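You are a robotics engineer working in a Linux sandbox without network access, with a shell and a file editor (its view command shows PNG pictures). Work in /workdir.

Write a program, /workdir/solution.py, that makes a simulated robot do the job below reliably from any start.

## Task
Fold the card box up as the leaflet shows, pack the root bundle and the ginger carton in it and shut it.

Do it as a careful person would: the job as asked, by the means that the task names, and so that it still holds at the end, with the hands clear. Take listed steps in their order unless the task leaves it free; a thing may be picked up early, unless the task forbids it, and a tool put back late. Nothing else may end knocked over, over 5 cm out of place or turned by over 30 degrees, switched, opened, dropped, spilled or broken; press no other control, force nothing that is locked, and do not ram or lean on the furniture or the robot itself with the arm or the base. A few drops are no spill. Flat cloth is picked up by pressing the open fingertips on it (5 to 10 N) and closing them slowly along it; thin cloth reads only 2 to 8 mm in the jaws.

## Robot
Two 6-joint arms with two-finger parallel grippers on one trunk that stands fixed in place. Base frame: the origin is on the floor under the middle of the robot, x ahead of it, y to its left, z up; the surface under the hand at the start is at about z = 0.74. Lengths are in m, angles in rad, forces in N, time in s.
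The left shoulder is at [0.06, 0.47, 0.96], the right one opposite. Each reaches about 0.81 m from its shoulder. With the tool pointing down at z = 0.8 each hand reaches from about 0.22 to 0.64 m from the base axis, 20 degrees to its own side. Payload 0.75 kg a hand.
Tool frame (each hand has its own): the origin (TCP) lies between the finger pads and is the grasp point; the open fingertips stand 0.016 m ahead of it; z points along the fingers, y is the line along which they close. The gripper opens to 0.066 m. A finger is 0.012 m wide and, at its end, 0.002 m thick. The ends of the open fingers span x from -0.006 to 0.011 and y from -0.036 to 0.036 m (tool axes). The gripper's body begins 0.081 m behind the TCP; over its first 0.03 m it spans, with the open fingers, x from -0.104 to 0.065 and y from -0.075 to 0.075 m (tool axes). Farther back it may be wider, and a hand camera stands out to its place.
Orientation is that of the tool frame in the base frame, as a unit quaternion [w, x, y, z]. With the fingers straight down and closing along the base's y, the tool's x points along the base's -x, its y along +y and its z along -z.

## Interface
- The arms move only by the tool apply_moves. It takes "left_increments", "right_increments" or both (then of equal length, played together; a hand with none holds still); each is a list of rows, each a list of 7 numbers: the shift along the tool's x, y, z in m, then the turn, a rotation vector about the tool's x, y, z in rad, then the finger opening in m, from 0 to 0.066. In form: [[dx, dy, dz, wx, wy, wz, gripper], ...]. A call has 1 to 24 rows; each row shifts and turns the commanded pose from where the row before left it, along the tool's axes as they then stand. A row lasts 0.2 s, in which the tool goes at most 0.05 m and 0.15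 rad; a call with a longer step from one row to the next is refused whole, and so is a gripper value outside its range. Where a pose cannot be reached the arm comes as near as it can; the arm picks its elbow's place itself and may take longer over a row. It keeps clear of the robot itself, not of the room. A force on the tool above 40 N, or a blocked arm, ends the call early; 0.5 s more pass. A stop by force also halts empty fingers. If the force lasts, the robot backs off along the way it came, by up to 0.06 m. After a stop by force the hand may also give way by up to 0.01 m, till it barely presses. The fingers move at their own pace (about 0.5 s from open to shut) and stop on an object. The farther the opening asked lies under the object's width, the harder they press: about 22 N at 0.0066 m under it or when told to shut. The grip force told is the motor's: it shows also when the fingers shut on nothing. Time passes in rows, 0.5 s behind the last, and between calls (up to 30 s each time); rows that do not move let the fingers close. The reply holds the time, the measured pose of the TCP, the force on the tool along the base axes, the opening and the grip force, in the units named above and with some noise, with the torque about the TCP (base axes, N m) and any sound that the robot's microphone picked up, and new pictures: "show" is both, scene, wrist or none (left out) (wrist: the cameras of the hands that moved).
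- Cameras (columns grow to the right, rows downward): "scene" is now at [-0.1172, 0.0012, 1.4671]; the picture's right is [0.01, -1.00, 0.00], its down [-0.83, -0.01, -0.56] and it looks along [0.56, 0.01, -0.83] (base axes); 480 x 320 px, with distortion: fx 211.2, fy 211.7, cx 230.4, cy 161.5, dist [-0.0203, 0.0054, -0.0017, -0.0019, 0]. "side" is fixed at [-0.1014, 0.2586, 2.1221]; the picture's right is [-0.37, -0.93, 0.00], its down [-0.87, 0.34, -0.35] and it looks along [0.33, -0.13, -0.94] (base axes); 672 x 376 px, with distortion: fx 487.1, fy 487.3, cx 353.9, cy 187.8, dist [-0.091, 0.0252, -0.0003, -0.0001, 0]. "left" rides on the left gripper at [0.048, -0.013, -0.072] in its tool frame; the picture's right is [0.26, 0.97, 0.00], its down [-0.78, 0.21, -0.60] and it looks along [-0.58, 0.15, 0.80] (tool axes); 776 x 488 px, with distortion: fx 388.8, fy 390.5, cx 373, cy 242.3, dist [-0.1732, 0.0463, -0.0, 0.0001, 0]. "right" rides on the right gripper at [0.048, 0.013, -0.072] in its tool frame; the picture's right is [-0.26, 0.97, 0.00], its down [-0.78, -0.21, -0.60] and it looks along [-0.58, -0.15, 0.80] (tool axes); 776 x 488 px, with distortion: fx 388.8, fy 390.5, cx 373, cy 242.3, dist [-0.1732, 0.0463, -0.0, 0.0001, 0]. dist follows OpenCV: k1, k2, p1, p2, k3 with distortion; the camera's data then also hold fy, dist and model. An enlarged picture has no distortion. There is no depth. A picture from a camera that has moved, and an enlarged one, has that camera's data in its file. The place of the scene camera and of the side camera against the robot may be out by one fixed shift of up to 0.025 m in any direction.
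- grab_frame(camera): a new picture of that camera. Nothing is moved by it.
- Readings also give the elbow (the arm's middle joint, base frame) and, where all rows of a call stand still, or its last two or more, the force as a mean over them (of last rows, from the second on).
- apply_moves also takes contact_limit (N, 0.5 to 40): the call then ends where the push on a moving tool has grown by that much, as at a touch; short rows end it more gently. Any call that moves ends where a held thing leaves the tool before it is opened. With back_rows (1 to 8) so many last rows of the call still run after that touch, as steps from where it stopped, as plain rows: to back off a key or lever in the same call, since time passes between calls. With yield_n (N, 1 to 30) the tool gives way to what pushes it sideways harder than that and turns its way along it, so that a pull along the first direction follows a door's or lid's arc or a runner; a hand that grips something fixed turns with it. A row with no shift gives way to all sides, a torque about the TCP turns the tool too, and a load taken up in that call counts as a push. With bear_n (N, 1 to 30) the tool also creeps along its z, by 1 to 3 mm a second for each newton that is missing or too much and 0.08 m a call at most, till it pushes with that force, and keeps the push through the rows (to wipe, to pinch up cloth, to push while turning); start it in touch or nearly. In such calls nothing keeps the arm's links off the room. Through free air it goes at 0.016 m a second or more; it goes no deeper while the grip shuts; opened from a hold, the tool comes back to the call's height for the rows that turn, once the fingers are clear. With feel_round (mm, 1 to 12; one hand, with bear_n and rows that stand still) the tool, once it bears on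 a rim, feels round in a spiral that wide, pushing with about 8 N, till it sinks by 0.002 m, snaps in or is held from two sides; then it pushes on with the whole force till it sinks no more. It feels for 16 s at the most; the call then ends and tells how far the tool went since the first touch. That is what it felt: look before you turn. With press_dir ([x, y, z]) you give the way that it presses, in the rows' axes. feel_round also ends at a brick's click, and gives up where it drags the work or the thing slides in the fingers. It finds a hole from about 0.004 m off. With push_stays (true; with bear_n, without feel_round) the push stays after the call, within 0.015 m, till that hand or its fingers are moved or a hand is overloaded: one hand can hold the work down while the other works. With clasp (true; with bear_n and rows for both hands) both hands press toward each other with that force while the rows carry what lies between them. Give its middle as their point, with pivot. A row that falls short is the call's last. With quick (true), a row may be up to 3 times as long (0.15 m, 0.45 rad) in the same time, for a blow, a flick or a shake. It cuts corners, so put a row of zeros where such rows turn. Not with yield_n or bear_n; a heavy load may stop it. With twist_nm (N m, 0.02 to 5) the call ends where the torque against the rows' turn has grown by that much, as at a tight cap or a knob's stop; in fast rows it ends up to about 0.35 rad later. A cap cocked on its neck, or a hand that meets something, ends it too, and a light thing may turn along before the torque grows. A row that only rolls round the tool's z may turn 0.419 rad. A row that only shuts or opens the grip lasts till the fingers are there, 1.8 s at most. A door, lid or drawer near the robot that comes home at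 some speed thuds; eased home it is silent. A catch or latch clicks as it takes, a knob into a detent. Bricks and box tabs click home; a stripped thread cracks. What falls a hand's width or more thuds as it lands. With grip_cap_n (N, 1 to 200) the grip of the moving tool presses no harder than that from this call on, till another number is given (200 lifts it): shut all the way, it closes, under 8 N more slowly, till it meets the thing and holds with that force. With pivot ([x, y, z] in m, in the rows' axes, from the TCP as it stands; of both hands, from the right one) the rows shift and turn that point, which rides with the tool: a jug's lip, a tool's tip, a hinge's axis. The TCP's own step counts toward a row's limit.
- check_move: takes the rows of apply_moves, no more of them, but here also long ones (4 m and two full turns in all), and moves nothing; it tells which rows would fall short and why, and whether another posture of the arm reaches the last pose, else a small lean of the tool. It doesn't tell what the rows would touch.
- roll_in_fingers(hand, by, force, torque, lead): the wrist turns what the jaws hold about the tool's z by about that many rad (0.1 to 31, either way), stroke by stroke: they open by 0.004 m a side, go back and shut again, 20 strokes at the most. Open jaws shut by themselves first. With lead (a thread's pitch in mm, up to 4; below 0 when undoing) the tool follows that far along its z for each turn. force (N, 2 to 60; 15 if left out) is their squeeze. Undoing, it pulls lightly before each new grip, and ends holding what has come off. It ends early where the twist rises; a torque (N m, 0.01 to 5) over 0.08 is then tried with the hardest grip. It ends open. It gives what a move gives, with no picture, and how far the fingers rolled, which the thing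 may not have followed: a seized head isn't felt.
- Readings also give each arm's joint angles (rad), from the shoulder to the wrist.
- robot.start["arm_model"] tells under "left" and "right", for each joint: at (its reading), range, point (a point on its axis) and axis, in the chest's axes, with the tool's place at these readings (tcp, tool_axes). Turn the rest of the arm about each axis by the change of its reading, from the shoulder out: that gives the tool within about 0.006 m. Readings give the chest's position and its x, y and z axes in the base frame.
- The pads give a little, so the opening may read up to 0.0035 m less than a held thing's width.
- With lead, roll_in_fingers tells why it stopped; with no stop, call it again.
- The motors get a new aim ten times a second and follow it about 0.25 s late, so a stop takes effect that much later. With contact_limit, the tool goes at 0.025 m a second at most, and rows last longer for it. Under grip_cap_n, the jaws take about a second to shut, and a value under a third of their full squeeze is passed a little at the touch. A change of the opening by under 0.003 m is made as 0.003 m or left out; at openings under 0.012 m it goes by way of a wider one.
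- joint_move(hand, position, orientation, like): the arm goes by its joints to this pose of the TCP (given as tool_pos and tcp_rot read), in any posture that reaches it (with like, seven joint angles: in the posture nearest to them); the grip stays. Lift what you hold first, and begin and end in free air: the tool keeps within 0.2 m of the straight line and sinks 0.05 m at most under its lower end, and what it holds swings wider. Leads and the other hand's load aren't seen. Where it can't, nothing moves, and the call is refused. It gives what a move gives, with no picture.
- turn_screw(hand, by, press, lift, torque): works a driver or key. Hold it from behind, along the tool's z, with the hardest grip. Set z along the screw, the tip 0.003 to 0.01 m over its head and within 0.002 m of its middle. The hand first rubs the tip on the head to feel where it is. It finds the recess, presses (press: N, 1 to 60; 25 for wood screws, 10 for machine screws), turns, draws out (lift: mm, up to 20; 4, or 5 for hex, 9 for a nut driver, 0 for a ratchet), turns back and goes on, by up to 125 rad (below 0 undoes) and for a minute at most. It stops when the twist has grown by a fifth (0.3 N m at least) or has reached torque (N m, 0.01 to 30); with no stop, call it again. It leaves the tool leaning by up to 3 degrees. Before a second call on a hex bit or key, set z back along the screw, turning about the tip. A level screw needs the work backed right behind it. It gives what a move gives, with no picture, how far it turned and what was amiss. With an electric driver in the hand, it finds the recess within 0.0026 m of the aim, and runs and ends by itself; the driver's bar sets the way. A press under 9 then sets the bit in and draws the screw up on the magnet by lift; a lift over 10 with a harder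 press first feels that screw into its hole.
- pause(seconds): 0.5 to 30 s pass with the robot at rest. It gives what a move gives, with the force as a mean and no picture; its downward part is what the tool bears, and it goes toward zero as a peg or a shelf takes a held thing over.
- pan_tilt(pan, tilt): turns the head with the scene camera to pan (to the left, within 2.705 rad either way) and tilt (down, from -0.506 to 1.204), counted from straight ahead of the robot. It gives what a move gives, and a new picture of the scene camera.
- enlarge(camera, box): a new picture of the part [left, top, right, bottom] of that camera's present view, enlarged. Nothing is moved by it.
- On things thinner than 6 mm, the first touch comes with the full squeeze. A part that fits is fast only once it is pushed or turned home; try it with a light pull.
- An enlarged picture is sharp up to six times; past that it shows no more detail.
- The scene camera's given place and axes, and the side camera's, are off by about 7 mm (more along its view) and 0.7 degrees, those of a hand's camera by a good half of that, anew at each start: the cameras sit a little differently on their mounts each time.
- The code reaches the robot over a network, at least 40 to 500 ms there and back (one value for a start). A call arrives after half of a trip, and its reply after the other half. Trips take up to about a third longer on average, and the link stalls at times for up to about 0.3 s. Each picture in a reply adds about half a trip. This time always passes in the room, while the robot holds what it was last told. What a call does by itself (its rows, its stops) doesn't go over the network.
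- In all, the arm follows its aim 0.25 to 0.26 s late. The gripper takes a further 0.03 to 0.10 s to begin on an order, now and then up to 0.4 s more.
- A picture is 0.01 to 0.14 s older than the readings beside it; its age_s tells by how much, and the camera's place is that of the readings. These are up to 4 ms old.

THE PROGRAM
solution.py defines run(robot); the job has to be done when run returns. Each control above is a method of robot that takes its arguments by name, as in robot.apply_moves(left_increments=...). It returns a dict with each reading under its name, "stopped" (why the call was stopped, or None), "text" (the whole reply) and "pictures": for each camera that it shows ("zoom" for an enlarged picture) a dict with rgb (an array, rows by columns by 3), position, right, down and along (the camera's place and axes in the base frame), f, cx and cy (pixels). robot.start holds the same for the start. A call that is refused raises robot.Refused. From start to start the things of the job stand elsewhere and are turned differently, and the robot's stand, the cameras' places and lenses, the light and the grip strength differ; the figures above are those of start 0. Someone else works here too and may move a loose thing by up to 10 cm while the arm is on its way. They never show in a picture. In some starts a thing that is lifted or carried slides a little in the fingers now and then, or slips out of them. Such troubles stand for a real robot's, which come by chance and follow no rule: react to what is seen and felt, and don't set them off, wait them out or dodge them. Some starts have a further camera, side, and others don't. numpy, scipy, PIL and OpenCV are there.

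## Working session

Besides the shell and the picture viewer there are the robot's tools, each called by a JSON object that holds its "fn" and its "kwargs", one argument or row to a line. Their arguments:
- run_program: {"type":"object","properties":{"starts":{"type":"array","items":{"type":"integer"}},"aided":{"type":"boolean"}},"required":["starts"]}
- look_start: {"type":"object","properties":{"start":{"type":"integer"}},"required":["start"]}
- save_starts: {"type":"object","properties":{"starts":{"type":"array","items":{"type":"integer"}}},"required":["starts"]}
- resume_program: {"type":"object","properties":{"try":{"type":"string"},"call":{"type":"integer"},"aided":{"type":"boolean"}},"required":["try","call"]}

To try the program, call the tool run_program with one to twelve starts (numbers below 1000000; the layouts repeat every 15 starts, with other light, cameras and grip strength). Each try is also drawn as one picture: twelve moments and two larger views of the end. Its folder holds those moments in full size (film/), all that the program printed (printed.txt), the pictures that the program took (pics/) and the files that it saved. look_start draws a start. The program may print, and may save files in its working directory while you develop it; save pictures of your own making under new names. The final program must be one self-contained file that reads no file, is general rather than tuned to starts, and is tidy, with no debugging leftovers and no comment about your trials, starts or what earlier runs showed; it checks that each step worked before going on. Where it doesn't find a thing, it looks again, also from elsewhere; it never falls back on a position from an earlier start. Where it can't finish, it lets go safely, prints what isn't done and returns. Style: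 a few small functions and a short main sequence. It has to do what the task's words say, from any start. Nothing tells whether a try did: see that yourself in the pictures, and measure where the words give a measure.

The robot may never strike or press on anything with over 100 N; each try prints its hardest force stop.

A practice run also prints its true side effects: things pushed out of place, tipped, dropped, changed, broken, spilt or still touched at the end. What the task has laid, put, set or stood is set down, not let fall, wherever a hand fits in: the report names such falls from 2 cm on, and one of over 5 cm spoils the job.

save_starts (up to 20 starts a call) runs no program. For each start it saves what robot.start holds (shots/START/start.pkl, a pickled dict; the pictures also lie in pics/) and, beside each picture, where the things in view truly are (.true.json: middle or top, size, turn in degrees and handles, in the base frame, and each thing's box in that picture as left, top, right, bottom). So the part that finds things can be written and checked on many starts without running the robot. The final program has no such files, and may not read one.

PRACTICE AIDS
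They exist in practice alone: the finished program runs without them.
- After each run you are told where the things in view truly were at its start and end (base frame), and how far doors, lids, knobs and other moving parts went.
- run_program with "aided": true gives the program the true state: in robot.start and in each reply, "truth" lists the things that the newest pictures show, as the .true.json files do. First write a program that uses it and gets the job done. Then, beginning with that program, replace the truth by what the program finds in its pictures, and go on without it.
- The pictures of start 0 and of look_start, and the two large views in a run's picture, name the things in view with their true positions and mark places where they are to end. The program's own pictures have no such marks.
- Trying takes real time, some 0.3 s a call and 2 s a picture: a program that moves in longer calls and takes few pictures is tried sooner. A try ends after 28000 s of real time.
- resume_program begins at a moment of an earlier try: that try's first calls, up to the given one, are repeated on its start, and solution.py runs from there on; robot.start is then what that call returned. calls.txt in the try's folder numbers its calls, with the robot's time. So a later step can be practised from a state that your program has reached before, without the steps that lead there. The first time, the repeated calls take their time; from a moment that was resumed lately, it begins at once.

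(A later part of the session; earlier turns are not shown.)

View /tmp/m.png

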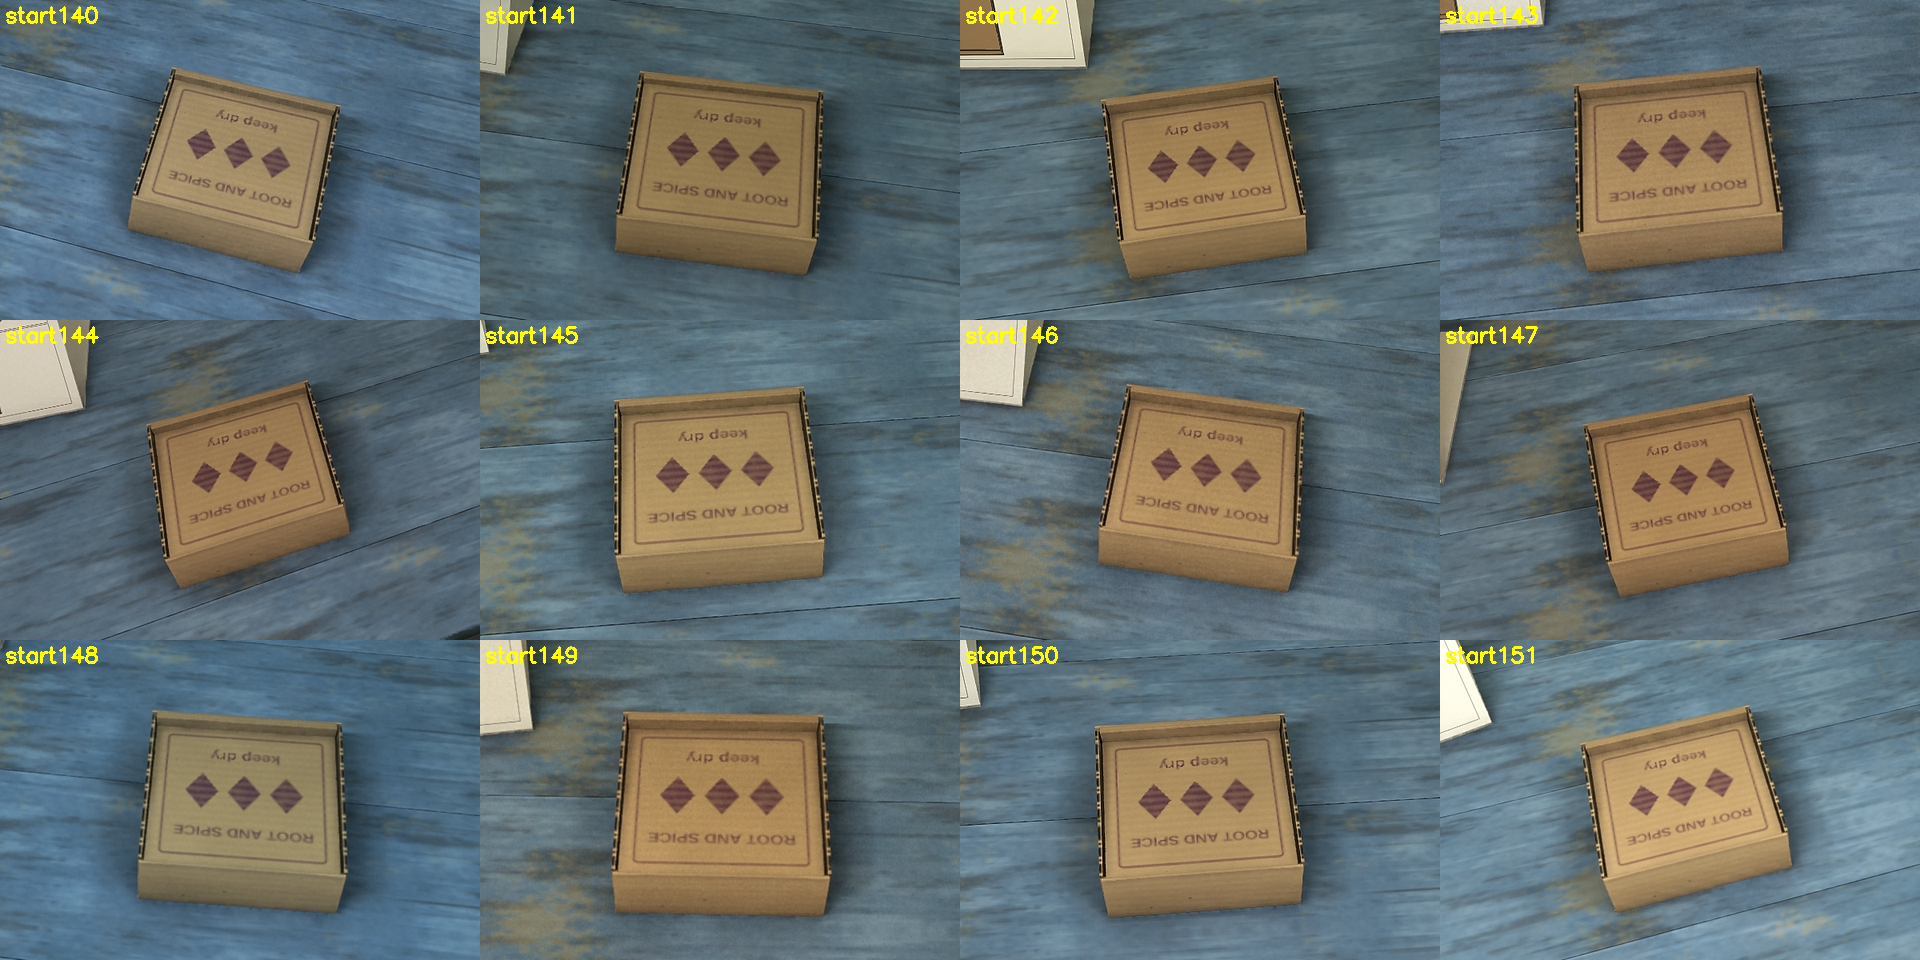

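```bash
cd /workdir; grep -n -i "held thing\|stopped" runs/063_start148/calls.txt | cut -c1-200 | head; grep -n -i "stopped" runs/063_start149/calls.txt | cut -c1-200 | head; sed -n 1,5p runs/063_start148/calls.txt | cut -c1-200; sed -n 520,1000p solution.py
```

```text
1 1.7 s joint_move
2 4.2 s joint_move
3 4.4 s grab_frame
4 4.8 s grab_frame
5 5.8 s enlarge

def locate_camera(view, pose, usable, search=0.0):
    """Find a camera's true pose from the blank that it sees."""
    def projector(x, points):
        return view.moved(x).project(placed(pose, points, TABLE + CARD))

    x = np.zeros(6)
    if search:
        blurred = cv2.GaussianBlur(view.card_or_table() * usable, (0, 0), 12)
        rim, out = EDGE[EDGE_IS_OUTER][::2], EDGE_NORMAL[EDGE_IS_OUTER][::2]
        probes, sign = np.r_[rim - out * 0.012, rim + out * 0.012], np.repeat([1, -1], len(rim))
        swings = np.arange(-search, search + 0.01, 0.03)
        guesses = [np.r_[0, 0, 0, view.axes @ vec(a, b, c)] for a in swings for b in swings for c in (-0.06, 0, 0.06)]
        x = max(guesses, key=lambda x: sample(blurred, projector(x, probes)) @ sign)
    x, count, weight = fit_outline(view, projector, x, np.repeat([0.02, 0.1], 3), usable)
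    return view.moved(x), count, np.linalg.cholesky(weight.T @ weight).T


# ---------------------------------------------------------------- calibration

ERROR_SPREAD = np.r_[np.radians([1.0, 1.0, 1.0, 2.0, 2.0, 3.0]), [0.006] * 3, [0.005] * 3, np.radians([0.5] * 5)]


def camera_mount(hand):
    """A hand camera's nominal place and axes in the tool frame."""
    s = SIDE[hand]
    right = unit(vec(0.2559 * s, 0.9667, 0))
    along = unit(vec(-0.597 * right[1], 0.597 * right[0], 0.8024))
    return vec(0.0482, -0.0129 * s, -0.072), np.stack([right, np.cross(along, right), along], 1)


def camera_pose(hand, q, errors):
    p, R = true_tcp(hand, q, errors)
    place, axes = camera_mount(hand)
    return p + R @ (place + errors[9:12]), R @ turn(errors[12:15]) @ axes


def hand_view(rig, hand):
    """A new picture of a hand's camera with its calibrated pose, and the joint readings that belong to it."""
    view = View(rig.call("grab_frame", camera=hand)["pictures"][hand])
    place, axes = camera_mount(hand)
    R = Rotation.from_matrix(view.axes @ axes.T).as_matrix()
    q = inverse(hand, view.position - R @ place, R, rig[hand].q)
    q = rig[hand].q if q is None else q
    return View(view.picture, *camera_pose(hand, q, rig[hand].errors)), q


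def solve_errors(rig, sights, pose):
    """Fit both arms' errors and the blank's pose to the camera poses found from the blank."""
    spread = np.r_[0.03, 0.03, 0.05, ERROR_SPREAD, ERROR_SPREAD]

    def misfit(x):
        errors, yaw = dict(zip(HANDS, x[3:].reshape(2, -1))), about(2, x[2])
        out = [np.r_[x[:3] - pose, x[3:]] / spread]
        for hand, q, position, axes, weight in sights:
            p, R = camera_pose(hand, q, errors[hand])
            out.append(weight @ np.r_[yaw.T @ (p - vec(x[0], x[1], 0)) - position, rotvec(yaw.T @ R @ axes.T)])
        return np.concatenate(out)

    fit = least_squares(misfit, np.r_[pose, rig["left"].errors, rig["right"].errors], x_scale=spread, loss="soft_l1",
                        f_scale=2.0, max_nfev=15)
    rig["left"].errors, rig["right"].errors = fit.x[3:].reshape(2, -1)
    return fit.x[:3], np.abs(fit.fun[len(spread):]).reshape(-1, 6).max(1)


def sight(rig, hand, pose):
    """One calibration picture: joint readings, and the camera's pose in the blank's frame with its weight."""
    view, q = hand_view(rig, hand)
    view, count, weight = locate_camera(view, pose, not_fingers(view), search=0.12)
    if count < 90:
        return None
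    back = about(2, -pose[2])
    rotate = np.kron(np.eye(2), back)
    cover = rotate @ np.linalg.inv(weight.T @ weight) @ rotate.T * 0.25 + np.diag(np.repeat([3e-4, 1e-3], 3) ** 2)
    return (hand, q, back @ (view.position - vec(pose[0], pose[1], 0)), back @ view.axes,
            np.linalg.cholesky(np.linalg.inv(cover)).T)


def look_pose(arm, target, heading, tilt, roll, distance):
    """A hand pose from which its camera looks at a target past the open fingers."""
    R = attitude(heading, tilt, roll)
    place, axes = camera_mount(arm.hand)
    return target - R @ axes @ unit(vec(0, -0.15, 1)) * distance + R @ (vec(0, 0, TIP) - place), R


CALIBRATION_LOOKS = [(50, 5, 0), (55, 5, 90), (60, 30, 160), (95, 40, 90), (10, 35, 100), (10, 30, -80), (60, 0, -100),
                     (100, 25, -60)]


def tour(rig, hand, pose):
    """Take a hand round the blank, and stop at each place from which its camera is to look."""
    s, arm = SIDE[hand], rig[hand]
    target = placed(pose, vec(0, 0.04, 0))
    target[:2] = np.clip(target[:2], [0.36, -0.1], [0.45, 0.1])
    for heading, tilt, roll in CALIBRATION_LOOKS:
        tip, R = look_pose(arm, target, -s * heading, tilt, s * roll, 0.27)
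        tip[:] = np.clip(tip[0], 0.27, 0.45), tip[1], max(tip[2], 0.86)
        for aside in np.arange(0, 0.3, 0.015):
            q = arm.joints(tip + vec(0, s * aside, 0), R)
            if in_range(q, 0.1) and q[2] > 0.7:
                with contextlib.suppress(Failed):
                    rig.jump(hand, tip + vec(0, s * aside, 0), R)
                    yield
                break
    park(rig, [hand])


def calibrate(rig, box):
    """Find where the hands and the cameras truly are, with the flat blank as the measure."""
    for _ in range(3):
        find_blank(rig, box)
        sights, misses, pose = [], [], box.pose
        for hand in HANDS:
            rig[hand].errors = np.zeros(17)
            for _ in tour(rig, hand, pose):
                seen = sight(rig, hand, pose)
                if seen:
                    sights.append(seen)
                    pose, misses = solve_errors(rig, sights, pose)
        good = min(sum(seen[0] == hand and miss < 6 for seen, miss in zip(sights, misses)) for hand in HANDS)
        if good >= 4 and attempt(rig, confirm, box):
            R = about(2, pose[2] - box.pose[2])
            position = R @ (rig.scene.position - vec(*box.pose[:2], 0)) + vec(*pose[:2], 0)
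            rig.scene, box.pose = View(rig.scene.picture, position, R @ rig.scene.axes), pose
            return
    raise Failed("the hands' cameras do not get a steady view of the blank")


# ---------------------------------------------------------------- the folding box

def both_ways(half):
    return half + [(-x, y) for x, y in half[::-1]]


def mirrored(panels):
    """The panels of the +X half together with their mirror images."""
    result = {}
    for s, sign in ((1, "+"), (-1, "-")):
        for name, (parent, (x, y), (dx, dy), corners) in panels.items():
            result[name + sign] = (parent + sign * (parent in panels), (s * x, y), (s * dx, dy),
                                   [(s * x, y) for x, y in corners[::s]])
    return result


# name: parent, a point of the crease, the way from the crease into the panel, outline (mm, in the flat blank)
PANELS = {
    "base": (None, None, None, both_ways([(76.6, -76.7), (76.6, 76.7)])),
    "front": ("base", (0, -76.7), (0, -1), both_ways([(78, -124.7), (78, -82), (76.6, -76.7)])),
    "top": ("front", (0, -124.7), (0, -1), both_ways([(74.1, -131.3), (74.1, -124.7)])),
    "inner": ("top", (0, -131.3), (0, -1), both_ways([(24, -178.3), (26, -181.4), (58, -181.4), (60, -178.3),
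                                                     (71.1, -178.3), (74.1, -131.3)])),
    "back": ("base", (0, 76.7), (0, 1), both_ways([(76.7, 76.7), (76.7, 124.7)])),
    "lid": ("back", (0, 124.7), (0, 1), both_ways([(72, 124.7), (72, 267.8)])),
    "flap": ("lid", (0, 267.8), (0, 1), both_ways([(67.3, 267.8), (55.8, 307.5)])),
    **mirrored({
        "side": ("base", (76.6, 0), (1, 0), [(76.6, -73.2), (124.6, -73.2), (124.6, 73.2), (76.6, 73.2)]),
        "front ear": ("side", (100, -73.2), (0, -1),
                      [(80.1, -134), (113, -134), (123, -114), (123, -73.2), (80.1, -73.2)]),
        "back ear": ("side", (100, 73.2), (0, 1),
                     [(79.8, 73.2), (122.8, 73.2), (122.8, 108.7), (112.8, 128.8), (79.8, 128.8)]),
        "wing": ("lid", (72, 210), (1, 0), [(72, 131.5), (80, 133), (88, 138), (96, 147), (104, 159), (112.3, 175),
                                            (112.3, 245.7), (72, 260.9)])})}


LOCKED = {"front": 90, "top": 82, "inner": 98, **{panel + s: 89.6 for panel in ("side", "front ear") for s in "+-"}}


class Box:
    """The box's pose on the table and the angles of its creases (degrees)."""

    def __init__(self, pose, angles=None):
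        self.pose = np.array(pose, float)
        self.angles = dict(angles or dict.fromkeys(PANELS, 0.0))

    def bent(self, angles):
        return Box(self.pose, {**self.angles, **angles})

    def loose(self):
        """The creases that have been folded and that nothing holds at a set angle."""
        held = LOCKED if LOCKED.items() <= self.angles.items() else ()
        return [panel for panel, angle in self.angles.items() if angle != 0 and panel not in held]

    def frame(self, panel):
        """Rotation and shift that take a panel from the flat blank to where it is."""
        parent, crease, out, _ = PANELS[panel]
        if parent is None:
            return about(2, self.pose[2]), vec(self.pose[0], self.pose[1], TABLE + CARD / 2)
        R, p = self.frame(parent)
        fold, crease = turn(vec(out[1], -out[0], 0) * np.radians(self.angles[panel])), vec(*crease, 0) / 1000
        return R @ fold, p + R @ (crease - fold @ crease)

    def at(self, x, y, z=0.0, panel="base"):
        """A point of a panel, given in mm in the flat blank, with z counted from the middle of the card."""
        R, p = self.frame(panel)
        return R @ vec(x, y, z) / 1000 + p

    def solids(self):
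        """The corners of each panel."""
        return [np.array([(x, y, z) for x, y in PANELS[panel][3] for z in (-1.5, 1.5)]) / 1000 @ R.T + p
                for panel, (R, p) in zip(PANELS, map(self.frame, PANELS))]

    def crease(self, panel):
        """A point of a panel's crease, the parent's outward direction and normal, and the crease's axis."""
        parent, point, out, _ = PANELS[panel]
        R = self.frame(parent)[0]
        out = R @ vec(*out, 0)
        return self.at(*point, 0, parent), out, R[:, 2], np.cross(out, R[:, 2])


# ---------------------------------------------------------------- finding the box and the items

ITEM = np.array([(x, y, z) for x in (-0.055, 0.055) for y in (-0.025, 0.025) for z in (0.0, 0.022)])
LABEL = np.array([(x, y, 22) for x in range(-20, 21, 2) for y in range(-18, 19, 2)]) / 1000
AROUND_ITEM = np.array([(x, y, 11) for x in range(-66, 67, 2) for y in range(-36, 37, 2)]) / 1000
LOOSE_PANELS = ("back", "lid", "side+", "side-", "front", "wing+", "wing-")
MAP_MIDDLE = vec(140, 200)
PANEL_MAP = np.zeros((530, 281), np.uint8)      # the flat blank's panels by number, a pixel to a millimetre
for number, (*_, outline) in enumerate(PANELS.values()):
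    cv2.fillPoly(PANEL_MAP, [np.int32((outline + MAP_MIDDLE) * 8)], number + 1, shift=3)
RIMS = [edge_points([np.array(outline) / 1000], 0.005) for *_, outline in PANELS.values()]
RIM, RIM_NORMAL = (np.concatenate(part) for part in zip(*RIMS))
RIM_PANEL = np.concatenate([[number] * len(points) for number, (points, _) in enumerate(RIMS)])


def search(view, colours, solids, yaws, around):
    """Try a thing at every place on the table and at these turns; solids(pose) gives its convex parts' corners.
    Returns for each place how well it matches the picture, and the poses."""
    z, cell = TABLE + CARD, 0.004
    half = int(max(np.linalg.norm(s[:, :2], axis=1).max() for s in solids(np.zeros(3))) / cell) + 25
    xs, ys = (np.arange(low - half * cell, high + half * cell, cell) for low, high in ((0.12, 0.72), (-0.66, 0.66)))
    grid = np.stack(np.broadcast_arrays(xs[:, None], ys[None], z), -1)
    top = np.float32(sample(colours, view.project(grid)) * ((xs > 0.08) & (xs < 0.85))[:, None])
    scores = []
    for yaw in yaws:
        shape = np.zeros((2 * half + 1,) * 2, np.uint8)
        for solid in solids(vec(*around[:2], yaw)):
            rays = solid - view.position
            shadow = view.position + rays * (z - view.position[2]) / rays[:, 2:]
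            corners = ((shadow[:, :2] - around[:2]) / cell + half)[:, ::-1]
            cv2.fillConvexPoly(shape, cv2.convexHull(np.int32(np.round(corners * 8))), 1, shift=3)
        template = 2.0 * shape - cv2.dilate(shape, np.ones((9, 9))) - 0.7 * cv2.erode(shape, np.ones((9, 9)))
        template = cv2.GaussianBlur(np.float32(template / np.abs(template).sum()), (0, 0), 1)
        scores.append(cv2.matchTemplate(top, template, cv2.TM_CCORR))
    places = grid[half:-half, half:-half, :2]
    return np.max(scores, 0).ravel(), np.dstack([places, yaws[np.argmax(scores, 0)]]).reshape(-1, 3)


def search_box(view, box, swing):
    """The box's rough pose, wherever it is, turned by up to so many degrees."""
    scores, poses = search(view, view.card_or_table(), lambda pose: Box(pose, box.angles).solids(),
                           box.pose[2] + np.radians(np.arange(-swing, swing, 3)), box.pose)
    return Box(poses[scores.argmax()], box.angles), scores.max()


def centred(view, colours, pose):
    """An item's pose, made exact by the middle and the long axis of its patch in the picture."""
    for _ in range(3):
        points = placed(pose, AROUND_ITEM)
        patch = points[sample(colours, view.project(points)) > 0, :2]
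        x, y = np.linalg.eigh(np.cov(patch.T))[1][:, 1]
        pose = vec(*patch.mean(0), np.arctan2(y, x))
    return pose


def search_items(view, box, around):
    """Poses of the items that lie on the table beside the box, the best match first."""
    colours, labels = view.things_and_labels()
    for solid in box.solids():
        cv2.fillConvexPoly(colours, cv2.convexHull(np.int32(view.project(solid))), -0.2)
    scores, poses = search(view, colours, lambda pose: [placed(pose, ITEM)], np.radians(np.arange(0, 180, 4)), around)
    items = []
    while scores.max() > 0.47:
        pose = poses[scores.argmax()]
        scores[np.linalg.norm(poses[:, :2] - pose[:2], axis=1) < 0.06] = 0
        if sample(labels, view.project(placed(pose, LABEL))).mean() > 0.42:
            items.append(centred(view, colours, pose))
    return items


def on_panels(box, numbers, points):
    """Points of the flat blank where their panels have taken them, and those panels' axes."""
    R, p = (np.array(part)[numbers] for part in zip(*map(box.frame, PANELS)))
    return np.einsum("nij,nj->ni", R, points) + p, R


def card_behind(view, box, points):
    """How far behind each point the camera's ray first meets the card."""
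    distance = np.linalg.norm(points - view.position, axis=1)
    nearest = np.full(len(points), np.inf)
    for number, (R, p) in enumerate(map(box.frame, PANELS)):
        eye, rays = R.T @ (view.position - p), (points - view.position) @ R / distance[:, None]
        way = -eye[2] / (rays[:, 2] + 1e-9)
        x, y = np.int32(np.clip((eye + rays * way[:, None])[:, :2] * 1000 + MAP_MIDDLE + 0.5, 0, (280, 529))).T
        nearest = np.where((PANEL_MAP[y, x] == number + 1) & (way > 0), np.minimum(nearest, way), nearest)
    return nearest - distance


class Edges:
    """The edges of the box that a camera should see, against the table or against other card."""

    def __init__(self, view, box):
        points, R = on_panels(box, RIM_PANEL, RIM)
        out, face = np.einsum("nij,nj->ni", R, RIM_NORMAL), R[:, :, 2]
        aside = unit(np.cross(np.cross(face, out), points - view.position))
        aside *= np.sign((aside * out).sum(1))[:, None]
        lift = np.sign((aside * face).sum(1))[:, None] * CARD / 2
        behind = np.minimum(*(card_behind(view, box, points + face * lift + aside * way) for way in (0.002, 0.005)))
        seen = (card_behind(view, box, points - out * 0.001) > -0.005) & (behind > 0.006)
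        self.view, self.on_table = view, np.isinf(behind[seen])
        self.numbers, self.points = RIM_PANEL[seen], (RIM + UP * lift)[seen]
        self.pixels = self.draw(box)
        along = view.project((points + face * lift + np.cross(face, out) * 0.001)[seen]) - self.pixels
        self.millimetre = view.project((points + face * lift + aside * 0.001)[seen]) - self.pixels
        self.outward = unit(np.c_[along[:, 1], -along[:, 0]] + 1e-9)
        self.outward *= np.sign((self.outward * self.millimetre).sum(1))[:, None]
        self.length = np.linalg.norm(along, axis=1) / view.scale

    def draw(self, box):
        return self.view.project(on_panels(box, self.numbers, self.points)[0])

    def beside(self, image, millimetres, pixels=None):
        """An image's values so far inside and outside of each edge."""
        pixels = self.pixels if pixels is None else pixels
        return (sample(image, pixels + self.millimetre * way) for way in (-millimetres, millimetres))


def adjust(box, panels, misfit, spread):
    """The box with its pose and some angles changed a little, so as to make misfit(box) small."""
    start = np.r_[box.pose, [box.angles[panel] for panel in panels]]
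    spread = spread * np.r_[0.01, 0.01, 0.05, [4] * len(panels)]

    def model(x):
        return Box(x[:3], {**box.angles, **dict(zip(panels, x[3:]))})

    fit = least_squares(lambda x: np.r_[misfit(model(x)), (x - start) / spread], start, x_scale=spread, max_nfev=12)
    return model(fit.x)


class Looks:
    """What one picture says about the box."""

    def __init__(self, view):
        self.view, self.colours, self.level = view, view.card_or_table(), view.card_level()
        self.shade = cv2.GaussianBlur(np.log(view.rgb[..., 0] + np.float32(20)), (0, 0), 0.7) * 150
        self.lines = cv2.GaussianBlur(np.hypot(*np.gradient(self.shade)), (0, 0), 0.8)

    def area(self, box):
        area = np.zeros(self.colours.shape, np.uint8)
        for solid in box.solids():
            cv2.fillConvexPoly(area, cv2.convexHull(np.int32(self.view.project(solid) * 8)), 1, shift=3)
        return np.float32(area)

    def evidence(self, box):
        """How much of the box's edges and of its area the picture bears out."""
        edges = Edges(self.view, box)
        inside, outside = edges.beside(self.colours, 2.5)
        sharp = np.minimum(sample(self.lines, edges.pixels - edges.millimetre) / 10, 1) - 0.3
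        lines = np.where(edges.on_table, (inside - outside - np.abs(inside * outside)) / 2, sharp * (inside > 0))
        return lines @ edges.length + (self.colours * self.area(box)).sum() / self.view.scale ** 2 / 40

    def agreement(self, box):
        """The share of the box's outline that is in view, and the share of that which lies where it should."""
        edges, reach = Edges(self.view, box), 3 / min(self.view.scale, 1)
        (inside, outside), broad = edges.beside(self.colours, reach), next(edges.beside(self.area(box), reach)) > 0.9
        outline = edges.on_table & broad
        known = outline & (np.abs(inside) > 0.5) & (np.abs(outside) > 0.5)
        return known.sum() / max(outline.sum(), 1), np.sum(known & (inside - outside > 1.5)) / max(known.sum(), 1)

    def shift(self, box, panels):
        """Move the whole box onto the card in the picture."""
        for width in (9, 4):
            edges = Edges(self.view, box)
            blurred, drawn, known = (cv2.GaussianBlur(image, (0, 0), 0.7 * width * self.view.scale)
                                     for image in (self.colours, 2 * self.area(box) - 1, np.abs(self.colours)))
            expected, weight = (np.array([*edges.beside(image, width / 2)]) for image in (drawn, known))
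            seen, weight = blurred / np.maximum(known, 0.2), weight.min(0) ** 3 * edges.on_table
            box = adjust(box, panels, spread=2, misfit=lambda box: np.ravel(
                ([*edges.beside(seen, width / 2, edges.draw(box))] - expected) * weight))
        return box

    def settle(self, box, panels):
        """Fit the pose and some angles to the nearest edges."""
        for reach in (4, 2.5):
            edges = Edges(self.view, box)
            inside, outside = edges.beside(self.colours, 4)
            found, good = nearest_edges(self.level, edges.pixels, edges.outward, reach)
            good &= edges.on_table & (inside > 0.5) & (outside < -0.5)
            contrast = np.sign(np.subtract(*edges.beside(self.shade, 1.5)))
            for sign in (1, -1):
                inner, clear = nearest_edges(self.shade * sign, edges.pixels, edges.outward, reach / 2)
                clear &= ~edges.on_table & (contrast == sign) & (inside > 0.5) & (outside > 0.5)
                found[clear], good = inner[clear], good | clear
            weight = good * np.where(edges.on_table, 1, 0.4)
            box = adjust(box, panels, spread=1, misfit=lambda box: weight * np.arctan(
                ((edges.draw(box) - found) * edges.outward).sum(1) * 3 / reach))
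        return box

    def scan(self, box, panel):
        """The box with one crease at whatever angle the picture bears out best."""
        likely = box.angles[panel]
        return max((box.bent({panel: angle}) for angle in likely + np.arange(-96, 97, 4) if -25 < angle < 112),
                   key=lambda box: self.evidence(box) - min(0.2 * abs(box.angles[panel] - likely), 5))

    def fit(self, box, hoped):
        """Fit the box's pose and its loose creases, whether they have come out as hoped or stayed as they were."""
        guesses = [] if hoped else [self.settle(self.shift(box, []), [])]
        for guess in [box.bent(hoped)] + [box] * bool(hoped):
            guess = self.shift(guess, guess.loose())
            guess = self.settle(guess, guess.loose())
            for panel in hoped:
                guess = self.scan(guess, panel)
                guess = self.settle(guess, guess.loose())
            guesses.append(guess)
        return guesses[np.argmax([self.evidence(guess) - 3 * rank for rank, guess in enumerate(guesses)])]


def zoom_on(rig, points, margin=0.035):
    """An enlarged picture of the head camera that holds these points."""
    pixels = rig.scene.project(np.concatenate([points + vec(x, y, 0) * margin for x in (-1, 1) for y in (-1, 1)]))
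    size = vec(*rig.scene.rgb.shape[1::-1])
    half = size / 2 * np.clip((np.ptp(pixels, axis=0) / size).max(), 1 / 6, 1)
    middle = np.clip((pixels.min(0) + pixels.max(0)) / 2, half, size - half)
    picture = rig.call("enlarge", camera="scene", box=np.r_[middle - half, middle + half].tolist())["pictures"]["zoom"]
    return View(picture, rig.scene.position, rig.scene.axes)


def overviews(rig):
    """Pictures of the table: from the head, and then from each hand, first of the middle and then of its own side."""
    yield View(rig.call("grab_frame", camera="scene")["pictures"]["scene"], rig.scene.position, rig.scene.axes)
    for aside in (0.05, 0.35):
        for hand in HANDS:
            target = vec(0.4, aside * SIDE[hand], TABLE)
            rig.travel(hand, *look_pose(rig[hand], target, -70 * SIDE[hand], 0, 0, 0.42), OPEN)
            view = hand_view(rig, hand)[0]
            park(rig, [hand])
            yield view


def look(rig, box, hoped=None):
    """Fit the box to a close picture; returns it where the picture bears it out."""
    hoped = hoped or {}
    looks = Looks(zoom_on(rig, np.concatenate(box.solids() + box.bent(hoped).solids())))
    found = looks.fit(box, hoped)
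    seen, right = looks.agreement(found)
    return found if seen > 0.12 and right > 0.7 else None


def survey(rig, box, hoped=None):
    """With the hands away, find where the box is and how its creases came out."""
    park(rig)
    hoped = hoped or {}
    found, views = look(rig, box, hoped), overviews(rig)
    while not found:
        view = next(views, None)
        if view is None:
            raise Failed("the box is not to be seen as it should be")
        matches = [search_box(view, guess, 60) for guess in (box, box.bent(hoped))]
        rough = Box(max(matches, key=lambda match: match[1])[0].pose, box.angles)
        found = look(rig, rough, hoped) or look(rig, rough, {**{p: box.angles[p] for p in LOOSE_PANELS}, **hoped})
    box.pose, box.angles = found.pose, found.angles


def find_blank(rig, box):
    """Search the table for the flat blank, and find how the head camera stands to it."""
    rig.scene = given = View(rig.call("grab_frame", camera="scene")["pictures"]["scene"])
    for view in overviews(rig):
        box.pose = search_box(view, Box(vec(0.38, 0, 0)), 180)[0].pose
        close = zoom_on(rig, np.concatenate(box.solids()), 0.05)
        close = locate_camera(close, box.pose, np.ones(close.rgb.shape[:2], np.float32), search=0.03)[0]
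        seen, right = Looks(close).agreement(box)
        if seen > 0.25 and right > 0.6:
            rig.scene = View(given.picture, close.position, close.axes)
            return
    raise Failed("the flat box is not to be seen")


def near(pose, goal, distance, degrees):
    return np.linalg.norm((pose - goal)[:2]) < distance and abs(wrap(pose[2] - goal[2])) < np.radians(degrees)


def confirm(rig, box):
```

```bash
cd /workdir; sed -n 1000,1420p solution.py
```

```text
def confirm(rig, box):
    """Make sure that nobody has moved the box."""
    found = look(rig, box)
    if not found or not near(found.pose, box.pose, 0.006, 3):
        raise Failed("the box is no longer where it was")


# ---------------------------------------------------------------- bringing the blank to the work place

LID_AWAY, TURNING_PLACE = vec(0.335, 0.0, -np.pi / 2), vec(0.325, -0.13)
DRAG_SPOTS = [vec(s * x, y, 0) / 1000 for s in (1, -1) for x, y in
              ((50, -155), (100, -105), (105, -45), (105, 45), (100, 100), (95, 210), (40, 285), (40, 0), (40, 190))]
HAND_CORNERS = np.array([(x, s * y, -d) for s in (1, -1) for x, y, d in (
    (22, 75, 88), (-22, 75, 88), (72, 34, 82), (72, 34, 127), (-112, 30, 108), (-112, 30, 160))]) / 1000


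def low_corner(R):
    """How far the lowest corner of the closed fingertips lies under their middle."""
    return np.abs(R[2]) @ vec(0.007, 0.002, 0.0018)


def reach_of(hand, point):
    return np.linalg.norm((point - shoulder(hand))[..., :2], axis=-1)


def poking(hand, point):
    """Tool axes for a fingertip at a point: upright close by, leaning out where the arm would be stretched."""
    x, y, _ = point - shoulder(hand)
    return attitude(np.degrees(np.arctan2(y, x)), np.clip((np.hypot(x, y) - 0.45) * 270, 0, 30), 0)


def near_leaflet(points):
    """How far points reach into the far left of the table, where the leaflet stands."""
    x, y, _ = points.T
    return max(0, np.minimum(y - 0.12, x - 0.55 + 0.17 * y).max())


def intrusion(tip, R):
    """How far a hand reaches into the robot's own stand, or towards the leaflet."""
    corners = tip + HAND_CORNERS @ R.T
    return max(np.minimum(0.186 - corners[:, 0], 0.845 - corners[:, 2]).max(), near_leaflet(corners))


def offset_to(pose, goal):
    return vec(*(goal - pose)[:2], wrap(goal[2] - pose[2]))


def next_goal(pose):
    """The work place or, where the blank would sweep into the leaflet, a place to the right at which to turn it."""
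    corners = np.c_[OUTLINE, np.zeros(len(OUTLINE))]
    for goal in LID_AWAY, vec(*TURNING_PLACE, -1.0), vec(*TURNING_PLACE, pose[2] - 0.5):
        depths = [near_leaflet(placed(pose + offset_to(pose, goal) * t, corners)) for t in np.linspace(0, 1, 30)]
        if max(depths) < depths[0] + 0.005:
            return goal
    return vec(*TURNING_PLACE, pose[2])


def drag_tracks(pose, goal):
    """Tracks for a fingertip of each hand that take the blank as far towards a pose as they can.
    Where no two can be found, one fingertip draws it nearer."""
    options = []
    for part, turning in ((1.15, 1), (0.9, 1), (0.7, 1), (0.45, 1), (0.25, 1), (1.1, 0), (0.6, 0)):
        change = part * offset_to(pose, goal) * [1, 1, turning]
        steps = int(np.linalg.norm(change * [1, 1, 0.25]) / 0.01) + 2
        tracks = np.stack([placed(pose + change * t, DRAG_SPOTS, TABLE + CARD) for t in np.linspace(0, 1, steps)], 1)
        usable = {hand: [(t, reach_of(hand, t).max()) for t in tracks if 0.3 < reach_of(hand, t).min()
                         and reach_of(hand, t).max() < 0.58 and not any(intrusion(p, poking(hand, p)) for p in t)]
                  for hand in HANDS}
        if not turning:
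            options += [(part - far - 2, {hand: t}, change) for hand in HANDS for t, far in usable[hand]]
        for (left, far), (right, farther) in itertools.product(*usable.values()) if turning else ():
            apart = np.linalg.norm(left[0] - right[0])
            if apart > 0.24 and (left - right)[:, 1].min() > 0.14:
                options.append((part + 2 * apart - far - farther, {"left": left, "right": right}, change))
    if not options:
        raise Failed("the blank is out of reach")
    return max(options, key=lambda option: option[0])[1:]


def drag(rig, box):
    """Press the closed fingertips on the flat blank and draw it along the table. One that pushes outwards digs in
    by itself; the others have to press harder."""
    tracks, change = drag_tracks(box.pose, next_goal(box.pose))
    paths = {}
    for hand, track in tracks.items():
        poses = [(p, poking(hand, p)) for p in [track[0]] * 2 + list(track)]
        stroke, outward = track[-1] - track[0], np.subtract(*reach_of(hand, track[[-1, 0]]))
        force = 5 + 5 * min((np.linalg.norm(stroke) - outward) / max(np.linalg.norm(stroke), 0.02), 1.4)
        paths[hand] = [(p + UP * low_corner(R), R, 0.0, -UP * force) for p, R in poses]
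        come_down(rig, hand, paths[hand][0][0] + UP * 0.005, paths[hand][0][1], 0.0, box if len(paths) == 1 else None)
    rig.follow(paths)
    box.pose = box.pose + 0.8 * change


def place_blank(rig, box):
    """Bring the flat blank before the robot, with its lid pointing away."""
    for _ in range(20):
        if near(box.pose, LID_AWAY, 0.012, 4):
            return
        attempt(rig, drag, box)
        survey(rig, box)
    raise Failed("the blank could not be brought to the work place")


# ---------------------------------------------------------------- folding moves

HAND_AT = {"+": "right", "-": "left"}
SIGN = {"+": 1, "-": -1}
TIP_BEYOND = 0.0018         # from the point that the arm aims to the very end of a finger


def other(hand):
    return HANDS[1 - HANDS.index(hand)]


def across(box, hand, tilt, roll=0):
    """Tool axes of a hand that points across the box from its own side; with roll 90 its camera faces the lid."""
    return attitude(np.degrees(box.pose[2]) + 90 - 90 * SIDE[hand], tilt, roll * SIDE[hand])


def fan(out, up, angle):
    """Along a panel that is folded by an angle, and the normal of its inner face."""
    c, s = np.cos(np.radians(angle)), np.sin(np.radians(angle))
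    return c * out + s * up, c * up - s * out


def by_finger(end, R, way, opening):
    """The aim that puts the end of one finger at a point; that finger lies this way from the other."""
    return end - R[:, 2] * TIP_BEYOND - R[:, 1] * np.sign(R[:, 1] @ way) * opening / 2


def press_on(rig, hand, point, R, box=None, force=12):
    """Hold the card down with the closed fingertips."""
    point = point + UP * low_corner(R)
    come_down(rig, hand, point + UP * 0.005, R, 0.0, box)
    rig.move(hand, point, push=-UP * force, rows=3)


def pinch(rig, hand):
    """Shut the fingers on a single card."""
    rig.set_grip(hand, 0.0, rows=3)
    if not 0.0006 < rig[hand].width < 0.006:
        raise Failed("the %s hand has not got hold of the card" % hand)


def nip_up(rig, hand, box, panel, along, width, R):
    """Open a gap under a flat flap: one finger stands on its neighbour, the other nips its edge and lifts it."""
    point, out, up, axis = box.crease(panel)
    point = point + axis * along
    inner = point + out * (width - 0.0625) + up * CARD / 2

    def pose(angle, opening=None):
        reach = point + fan(out, up, angle)[0] * width - fan(out, up, angle)[1] * CARD / 2 - inner
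        tilt = turn(axis * np.arctan2(reach @ up, reach @ out))
        return inner + tilt @ (out * (opening or np.linalg.norm(reach)) / 2 + up * low_corner(R)), tilt @ R

    tip, tilted = pose(0.4, OPEN)
    come_down(rig, hand, tip + up * 0.006, tilted, OPEN, box)
    rig.move(hand, tip, push=-up * 12, rows=4)
    rig.follow({hand: [(*pose(0.4), 0.046, -up * 12)] * 4}, grip_cap_n=10)
    angle = 0
    for goal, seconds in (12, 12), (18, 8), (26, 0):
        rig.follow({hand: [(*pose(a), 0.046, -up * 12) for a in np.arange(angle + 2, goal + 1, 2)]})
        if rig[hand].width < 0.055:
            break
        angle = goal
        if seconds:
            wait(rig, seconds)
    rig.follow({hand: [(*pose(angle, OPEN), OPEN, -up * 3)] * 3}, grip_cap_n=200)
    rig.move(hand, rig[hand].aim[0] + up * 0.02 + out * 0.005, R)


class Scoop:
    """A hand that folds a flap from underneath, with its lower finger."""

    def __init__(self, rig, hand, box, panel, width, heading):
        self.rig, self.hand, self.box, self.width, self.heading = rig, hand, box, width, heading
        self.crease = box.crease(panel)

    def pose(self, angle, radius, force=0):
        point, out, up, _ = self.crease
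        radial, normal = fan(out, up, angle)
        R = facing(self.box, self.heading, np.interp(angle, [30, 120], [55, 48]), 90 * SIDE[self.hand])
        end = point + radial * radius - normal * (CARD / 2 + 0.002 * (angle > 130))
        return low_finger(end, R), R, OPEN, normal * force

    def into_gap(self):
        """Feel for the table, and slip into the small gap under a flap that has been nipped."""
        rig, hand, out = self.rig, self.hand, self.crease[1]
        tip, R = self.pose(0, self.width + 0.004)[:2]
        come_down(rig, hand, tip + UP * 0.005, R, OPEN)
        rig.move(hand, tip, push=-UP * 4, rows=4)
        tip[2] = rig[hand].pose()[0][2]
        rig.follow({hand: [(tip + UP * rise - out * way, R, OPEN, np.zeros(3)) for way, rise in
                           ((0, 0), (0.002, 0.0008), (0.004, 0.0014), (0.007, 0.002), (0.01, 0.003), (0.012, 0.005))]})

    def under_lifted(self):
        """Go under a flap that the other hand has lifted off the table."""
        tip, R = self.pose(0, self.width + 0.016)[:2]
        come_down(self.rig, self.hand, tip + UP * 0.003, R, OPEN)
        self.rig.move(self.hand, self.pose(0, self.width - 0.011)[0] + UP * 0.002, rows=3)

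    def fold(self, angle, seconds):
        """Fold the flap over, keep it there for a while and let it come back."""
        rig, hand, width = self.rig, self.hand, self.width
        rig.follow({hand: [self.pose(a, width - min(0.008 + a / 6000, 0.014), 2 + a / 40)
                           for a in np.linspace(12, angle, int(angle / 6))]})
        wait(rig, seconds)
        rig.follow({hand: [self.pose(a, width - 0.012) for a in np.linspace(angle, 0.42 * angle, 9)[1:]]})
        rig.move(hand, rig[hand].aim[0] + self.crease[1] * 0.015)


def fold_ear(rig, hand, box, ear, angle, seconds):
    """Pinch an ear from above, turn it about its crease well past square, and bring it back."""
    s, end, axes = SIGN[ear[-1]], (1 if ear.startswith("back") else -1), box.frame("base")[0]
    point, out, inward = box.at(s * 77.6, end * 73.2, 34), axes[:, 1] * end, axes[:, 0] * -s

    def pose(angle, opening=0.0):
        radial = fan(out, inward, angle)[0]
        R = attitude(np.degrees(np.arctan2(radial[1], radial[0])), 14, 0)
        return point + radial * 0.036, R, opening, np.zeros(3)

    start = box.angles[ear]
    come_down(rig, hand, *pose(start, 0.03)[:3])
    pinch(rig, hand)
    rig.follow({hand: [pose(t) for t in np.arange(start + 7, angle + 1, 7)] + [pose(angle)]})
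    wait(rig, seconds)
    rig.follow({hand: [pose(t) for t in np.linspace(angle, 90, 9)[1:]]})
    rig.set_grip(hand, 0.024)


# ---------------------------------------------------------------- carrying

def facing(box, degrees, tilt, roll=0):
    """Tool axes of a hand that points so many degrees to the left of the way from the front wall to the lid."""
    return attitude(np.degrees(box.pose[2]) + 90 + degrees, tilt, roll)


class Hold:
    """A hand that pinches a side wall of the box."""

    def __init__(self, rig, hand, box, side, along, R):
        self.rig, self.hand, self.box, self.pitch = rig, hand, box, 0.0
        come_down(rig, hand, box.at(SIGN[side] * 100.6, along, 0, "side" + side), R, 0.034, box)
        pinch(rig, hand)

    def bring(self, goal):
        """Slide the box to a pose, and see that it has come along."""
        for _ in range(3):
            if near(self.box.pose, goal, 0.008, 3):
                return self
            self.carry(goal)
            found = look(self.rig, self.box)
            if not found or self.rig[self.hand].width < 0.0006:
                break
            self.box.pose = found.pose
        raise Failed("the box has slipped in the fingers")

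    def carry(self, pose=None, pitch=0.0):
        """Slide the box to a pose, and tip it over its front edge (or, below 0, its back edge) by so many degrees."""
        start, arm = np.r_[self.box.pose, self.pitch], self.rig[self.hand]
        change = np.r_[self.box.pose if pose is None else pose, pitch] - start
        change[2] = wrap(change[2])
        frames = []
        for t in np.linspace(0, 1, int(np.linalg.norm(change / [0.012, 0.012, 0.06, 2])) + 3):
            x, y, yaw, pitch = start + change * t
            tipped = about(0, np.radians(pitch))
            frames.append((about(2, yaw) @ tipped, vec(x, y, TABLE + 0.0767 * abs(tipped[2, 1]))))
        point, R = frames[0][0].T @ (arm.aim[0] - frames[0][1]), frames[0][0].T @ arm.aim[1]
        path = [(origin + axes @ point, axes @ R, 0.0, np.zeros(3)) for axes, origin in frames[1:]]
        self.rig.follow({self.hand: path})
        self.box.pose, self.pitch = (start + change)[:3], (start + change)[3]

    def let_go(self):
        if self.pitch:
            self.carry()
        self.rig.set_grip(self.hand, 0.03)
        go_up(self.rig, self.hand)


def low_finger(end, R, opening=OPEN):
    """The aim that puts the end of the lower finger at a point, but not into the table."""
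    return by_finger(vec(end[0], end[1], max(end[2], TABLE + 0.002 * abs(R[2, 1]))), R, -UP, opening)


def front_bent(box, front, over):
    """The box with its front wall raised, and the inner wall bent over from it by so many degrees."""
    top = np.interp(over, [0, 20, 100, 180], [0, 11, 85, 90])
    return box.bent({"front": front, "top": top, "inner": over - top})


def raise_front(rig, hand, box):
    """With the lower finger, stand the front wall up and bend the inner wall over till it lies level."""
    def pose(stage):
        front, over, spot, tilt, opening, force = (np.interp(stage, range(5), values) for values in (
            [0, 45, 88, 89, 83], [0, 15, 22, 60, 92], [-168, -164, -163, -160, -156], [48, 46, 44, 40, 35],
            wide * vec(1, 1, 1, 0.8, 0.5), [1, 1, 1, 3, 5]))
        bent, R = front_bent(box, front, over), facing(box, 0, tilt, 90 * SIDE[hand])
        return low_finger(bent.at(0, spot, -1.5, "inner"), R, opening), R, opening, bent.frame("inner")[0][:, 2] * force

    wide = rig[hand].grip
    for stages in np.array_split(np.linspace(0, 4, 33)[0 if wide else 3:], 4):
        rig.follow({hand: [pose(stage) for stage in stages]})
    rig.move(hand, box.at(0, -160, 66), step=0.008)
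    box.angles["inner"] = 8


def straddling(box, hand, stage):
    """Stages 0 to 3 of rolling the front wall over: one finger on the inner wall, the other behind the front wall."""
    front, over, spot, tilt, gap, force = (np.interp(stage, range(4), values) for values in (
        [57, 84, 86, 89], [94, 94, 130, 158], [-164, -164, -169, -179], [56, 25, 3, 0], [0, 1, 6, 2], [0, 3, 5, 3]))
    bent, R = front_bent(box, front, over), facing(box, 0, tilt, 90 * SIDE[hand])
    end, inward = bent.at(0, spot, -1.5, "inner"), bent.frame("front")[0][:, 2]
    opening = (end - bent.at(0, -100, -1.5 - gap, "front")) @ inward / abs(R[:, 1] @ inward)
    return by_finger(end, R, inward, opening), R, opening, -UP * force


def insist(rig, hand, path):
    """Follow a path although the card slides between the fingers, and make up for any lag in height on the next."""
    arm = rig[hand]
    for _ in range(3):
        with contextlib.suppress(Slipped):
            rig.follow({hand: path})
            break
        path = path[-1:] * 2
        arm.lower(SAG)
    lag = arm.pose()[0][2] - path[-1][0][2]
    arm.lower(np.clip(0.8 * lag, -0.005, 0.005))
    return lag


def roll(rig, hand, box, start, end):
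    """Go through some stages of rolling the front wall, forwards or back; False where the hand is held up."""
    stages = np.linspace(start, end, 12 * abs(end - start) + 1)[1:].reshape(-1, 3)
    return all(insist(rig, hand, [straddling(box, hand, stage) for stage in some]) < 0.013 for some in stages)


def squeeze(rig, hand, box):
    """Squeeze the wall's two layers together till the tabs reach their slots. That takes fingertips at the very
    foot of the inner wall: higher up, their friction keeps it from riding over the floor."""
    tip, R, opening, push = straddling(box, hand, 3)
    for stroke in range(8):
        for _ in range(3):
            if abs(insist(rig, hand, [(tip - UP * 0.0006 * stroke, R, opening, push)] * 2)) < 0.0012:
                break
        rig.set_grip(hand, 0.0, rows=3)
        if rig[hand].width < 0.0095:
            return True
        opening = rig[hand].width + 0.004
        rig.set_grip(hand, opening)
    return False


def seat(rig, hand):
    """With a light grip, push the inner wall down till its tabs click."""
    rig.set_grip(hand, 0.0, rows=3, grip_cap_n=7)
    tip = rig[hand].pose()[0]
    for force in (16, 21, 26):
        with contextlib.suppress(Slipped):
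            rig.move(hand, tip - UP * 0.004, push=-UP * force, rows=3)
        if rig.clicks >= 2:
            break
    with contextlib.suppress(Slipped):
        rig.move(hand, rig[hand].pose()[0], rows=2)
    rig.set_grip(hand, 0.03, grip_cap_n=200)


def roll_over(rig, hand, box):
    """Stand the creased front wall up while the other hand holds the box, fold the inner wall down and lock it."""
    tip, R, opening, _ = straddling(box, hand, 0)
    outside = tip - box.frame("base")[0][:, 1] * 0.075
    come_down(rig, hand, outside, R, opening)
    rig.move(hand, tip, step=0.008)
    standing = roll(rig, hand, box, 0, 1)
    park(rig, [other(hand)])
    if standing and roll(rig, hand, box, 1, 3) and squeeze(rig, hand, box):
        seat(rig, hand)
    else:
        print("The inner wall does not go right down.")
        roll(rig, hand, box, 2, 0)
        insist(rig, hand, rig[hand].line(outside, R, OPEN, step=0.008))
    go_up(rig, hand)


# ---------------------------------------------------------------- the two items

ITEM_GRIP = 0.008           # height of the fingertips over an item's foot
PLACES_ASIDE = (0.34, 0.49), (0.27, 0.56), (0.4, 0.56)


def hand_for(item, others):
    """The hand on an item's side; near the middle, the one that the other item leaves free."""
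    return "left" if item[1] > np.clip(sum(pose[1] for pose in others), -0.1, 0.1) else "right"


def grasp_axes(arm, point, yaw):
    """Tool axes with the jaws across an item: as upright as the reach allows, and clear of the leaflet."""
    x, y, _ = point - shoulder(arm.hand)
    lean = turn(unit(vec(y, -x, 0)) * np.clip((np.hypot(x, y) - 0.55) * 6, 0, 0.7))

    def cost(R):
        q = arm.joints(point, R)
        return (99 if q is None else abs(q[5])) + 200 * intrusion(point, R)

    return min((lean @ attitude(np.degrees(yaw) + flip, 0, 0) for flip in (0, 180)), key=cost)


def find_items(rig, box, count):
    """Poses of so many items on the table."""
    park(rig)
    items = []
    for view in overviews(rig):
        for item in search_items(view, box, vec(0.4, 0)):
            if all(np.linalg.norm((item - known)[:2]) > 0.06 for known in items):
                items.append(item)
        if len(items) >= count:
            break
    return items[:count]


def take(rig, hand, box, item):
```

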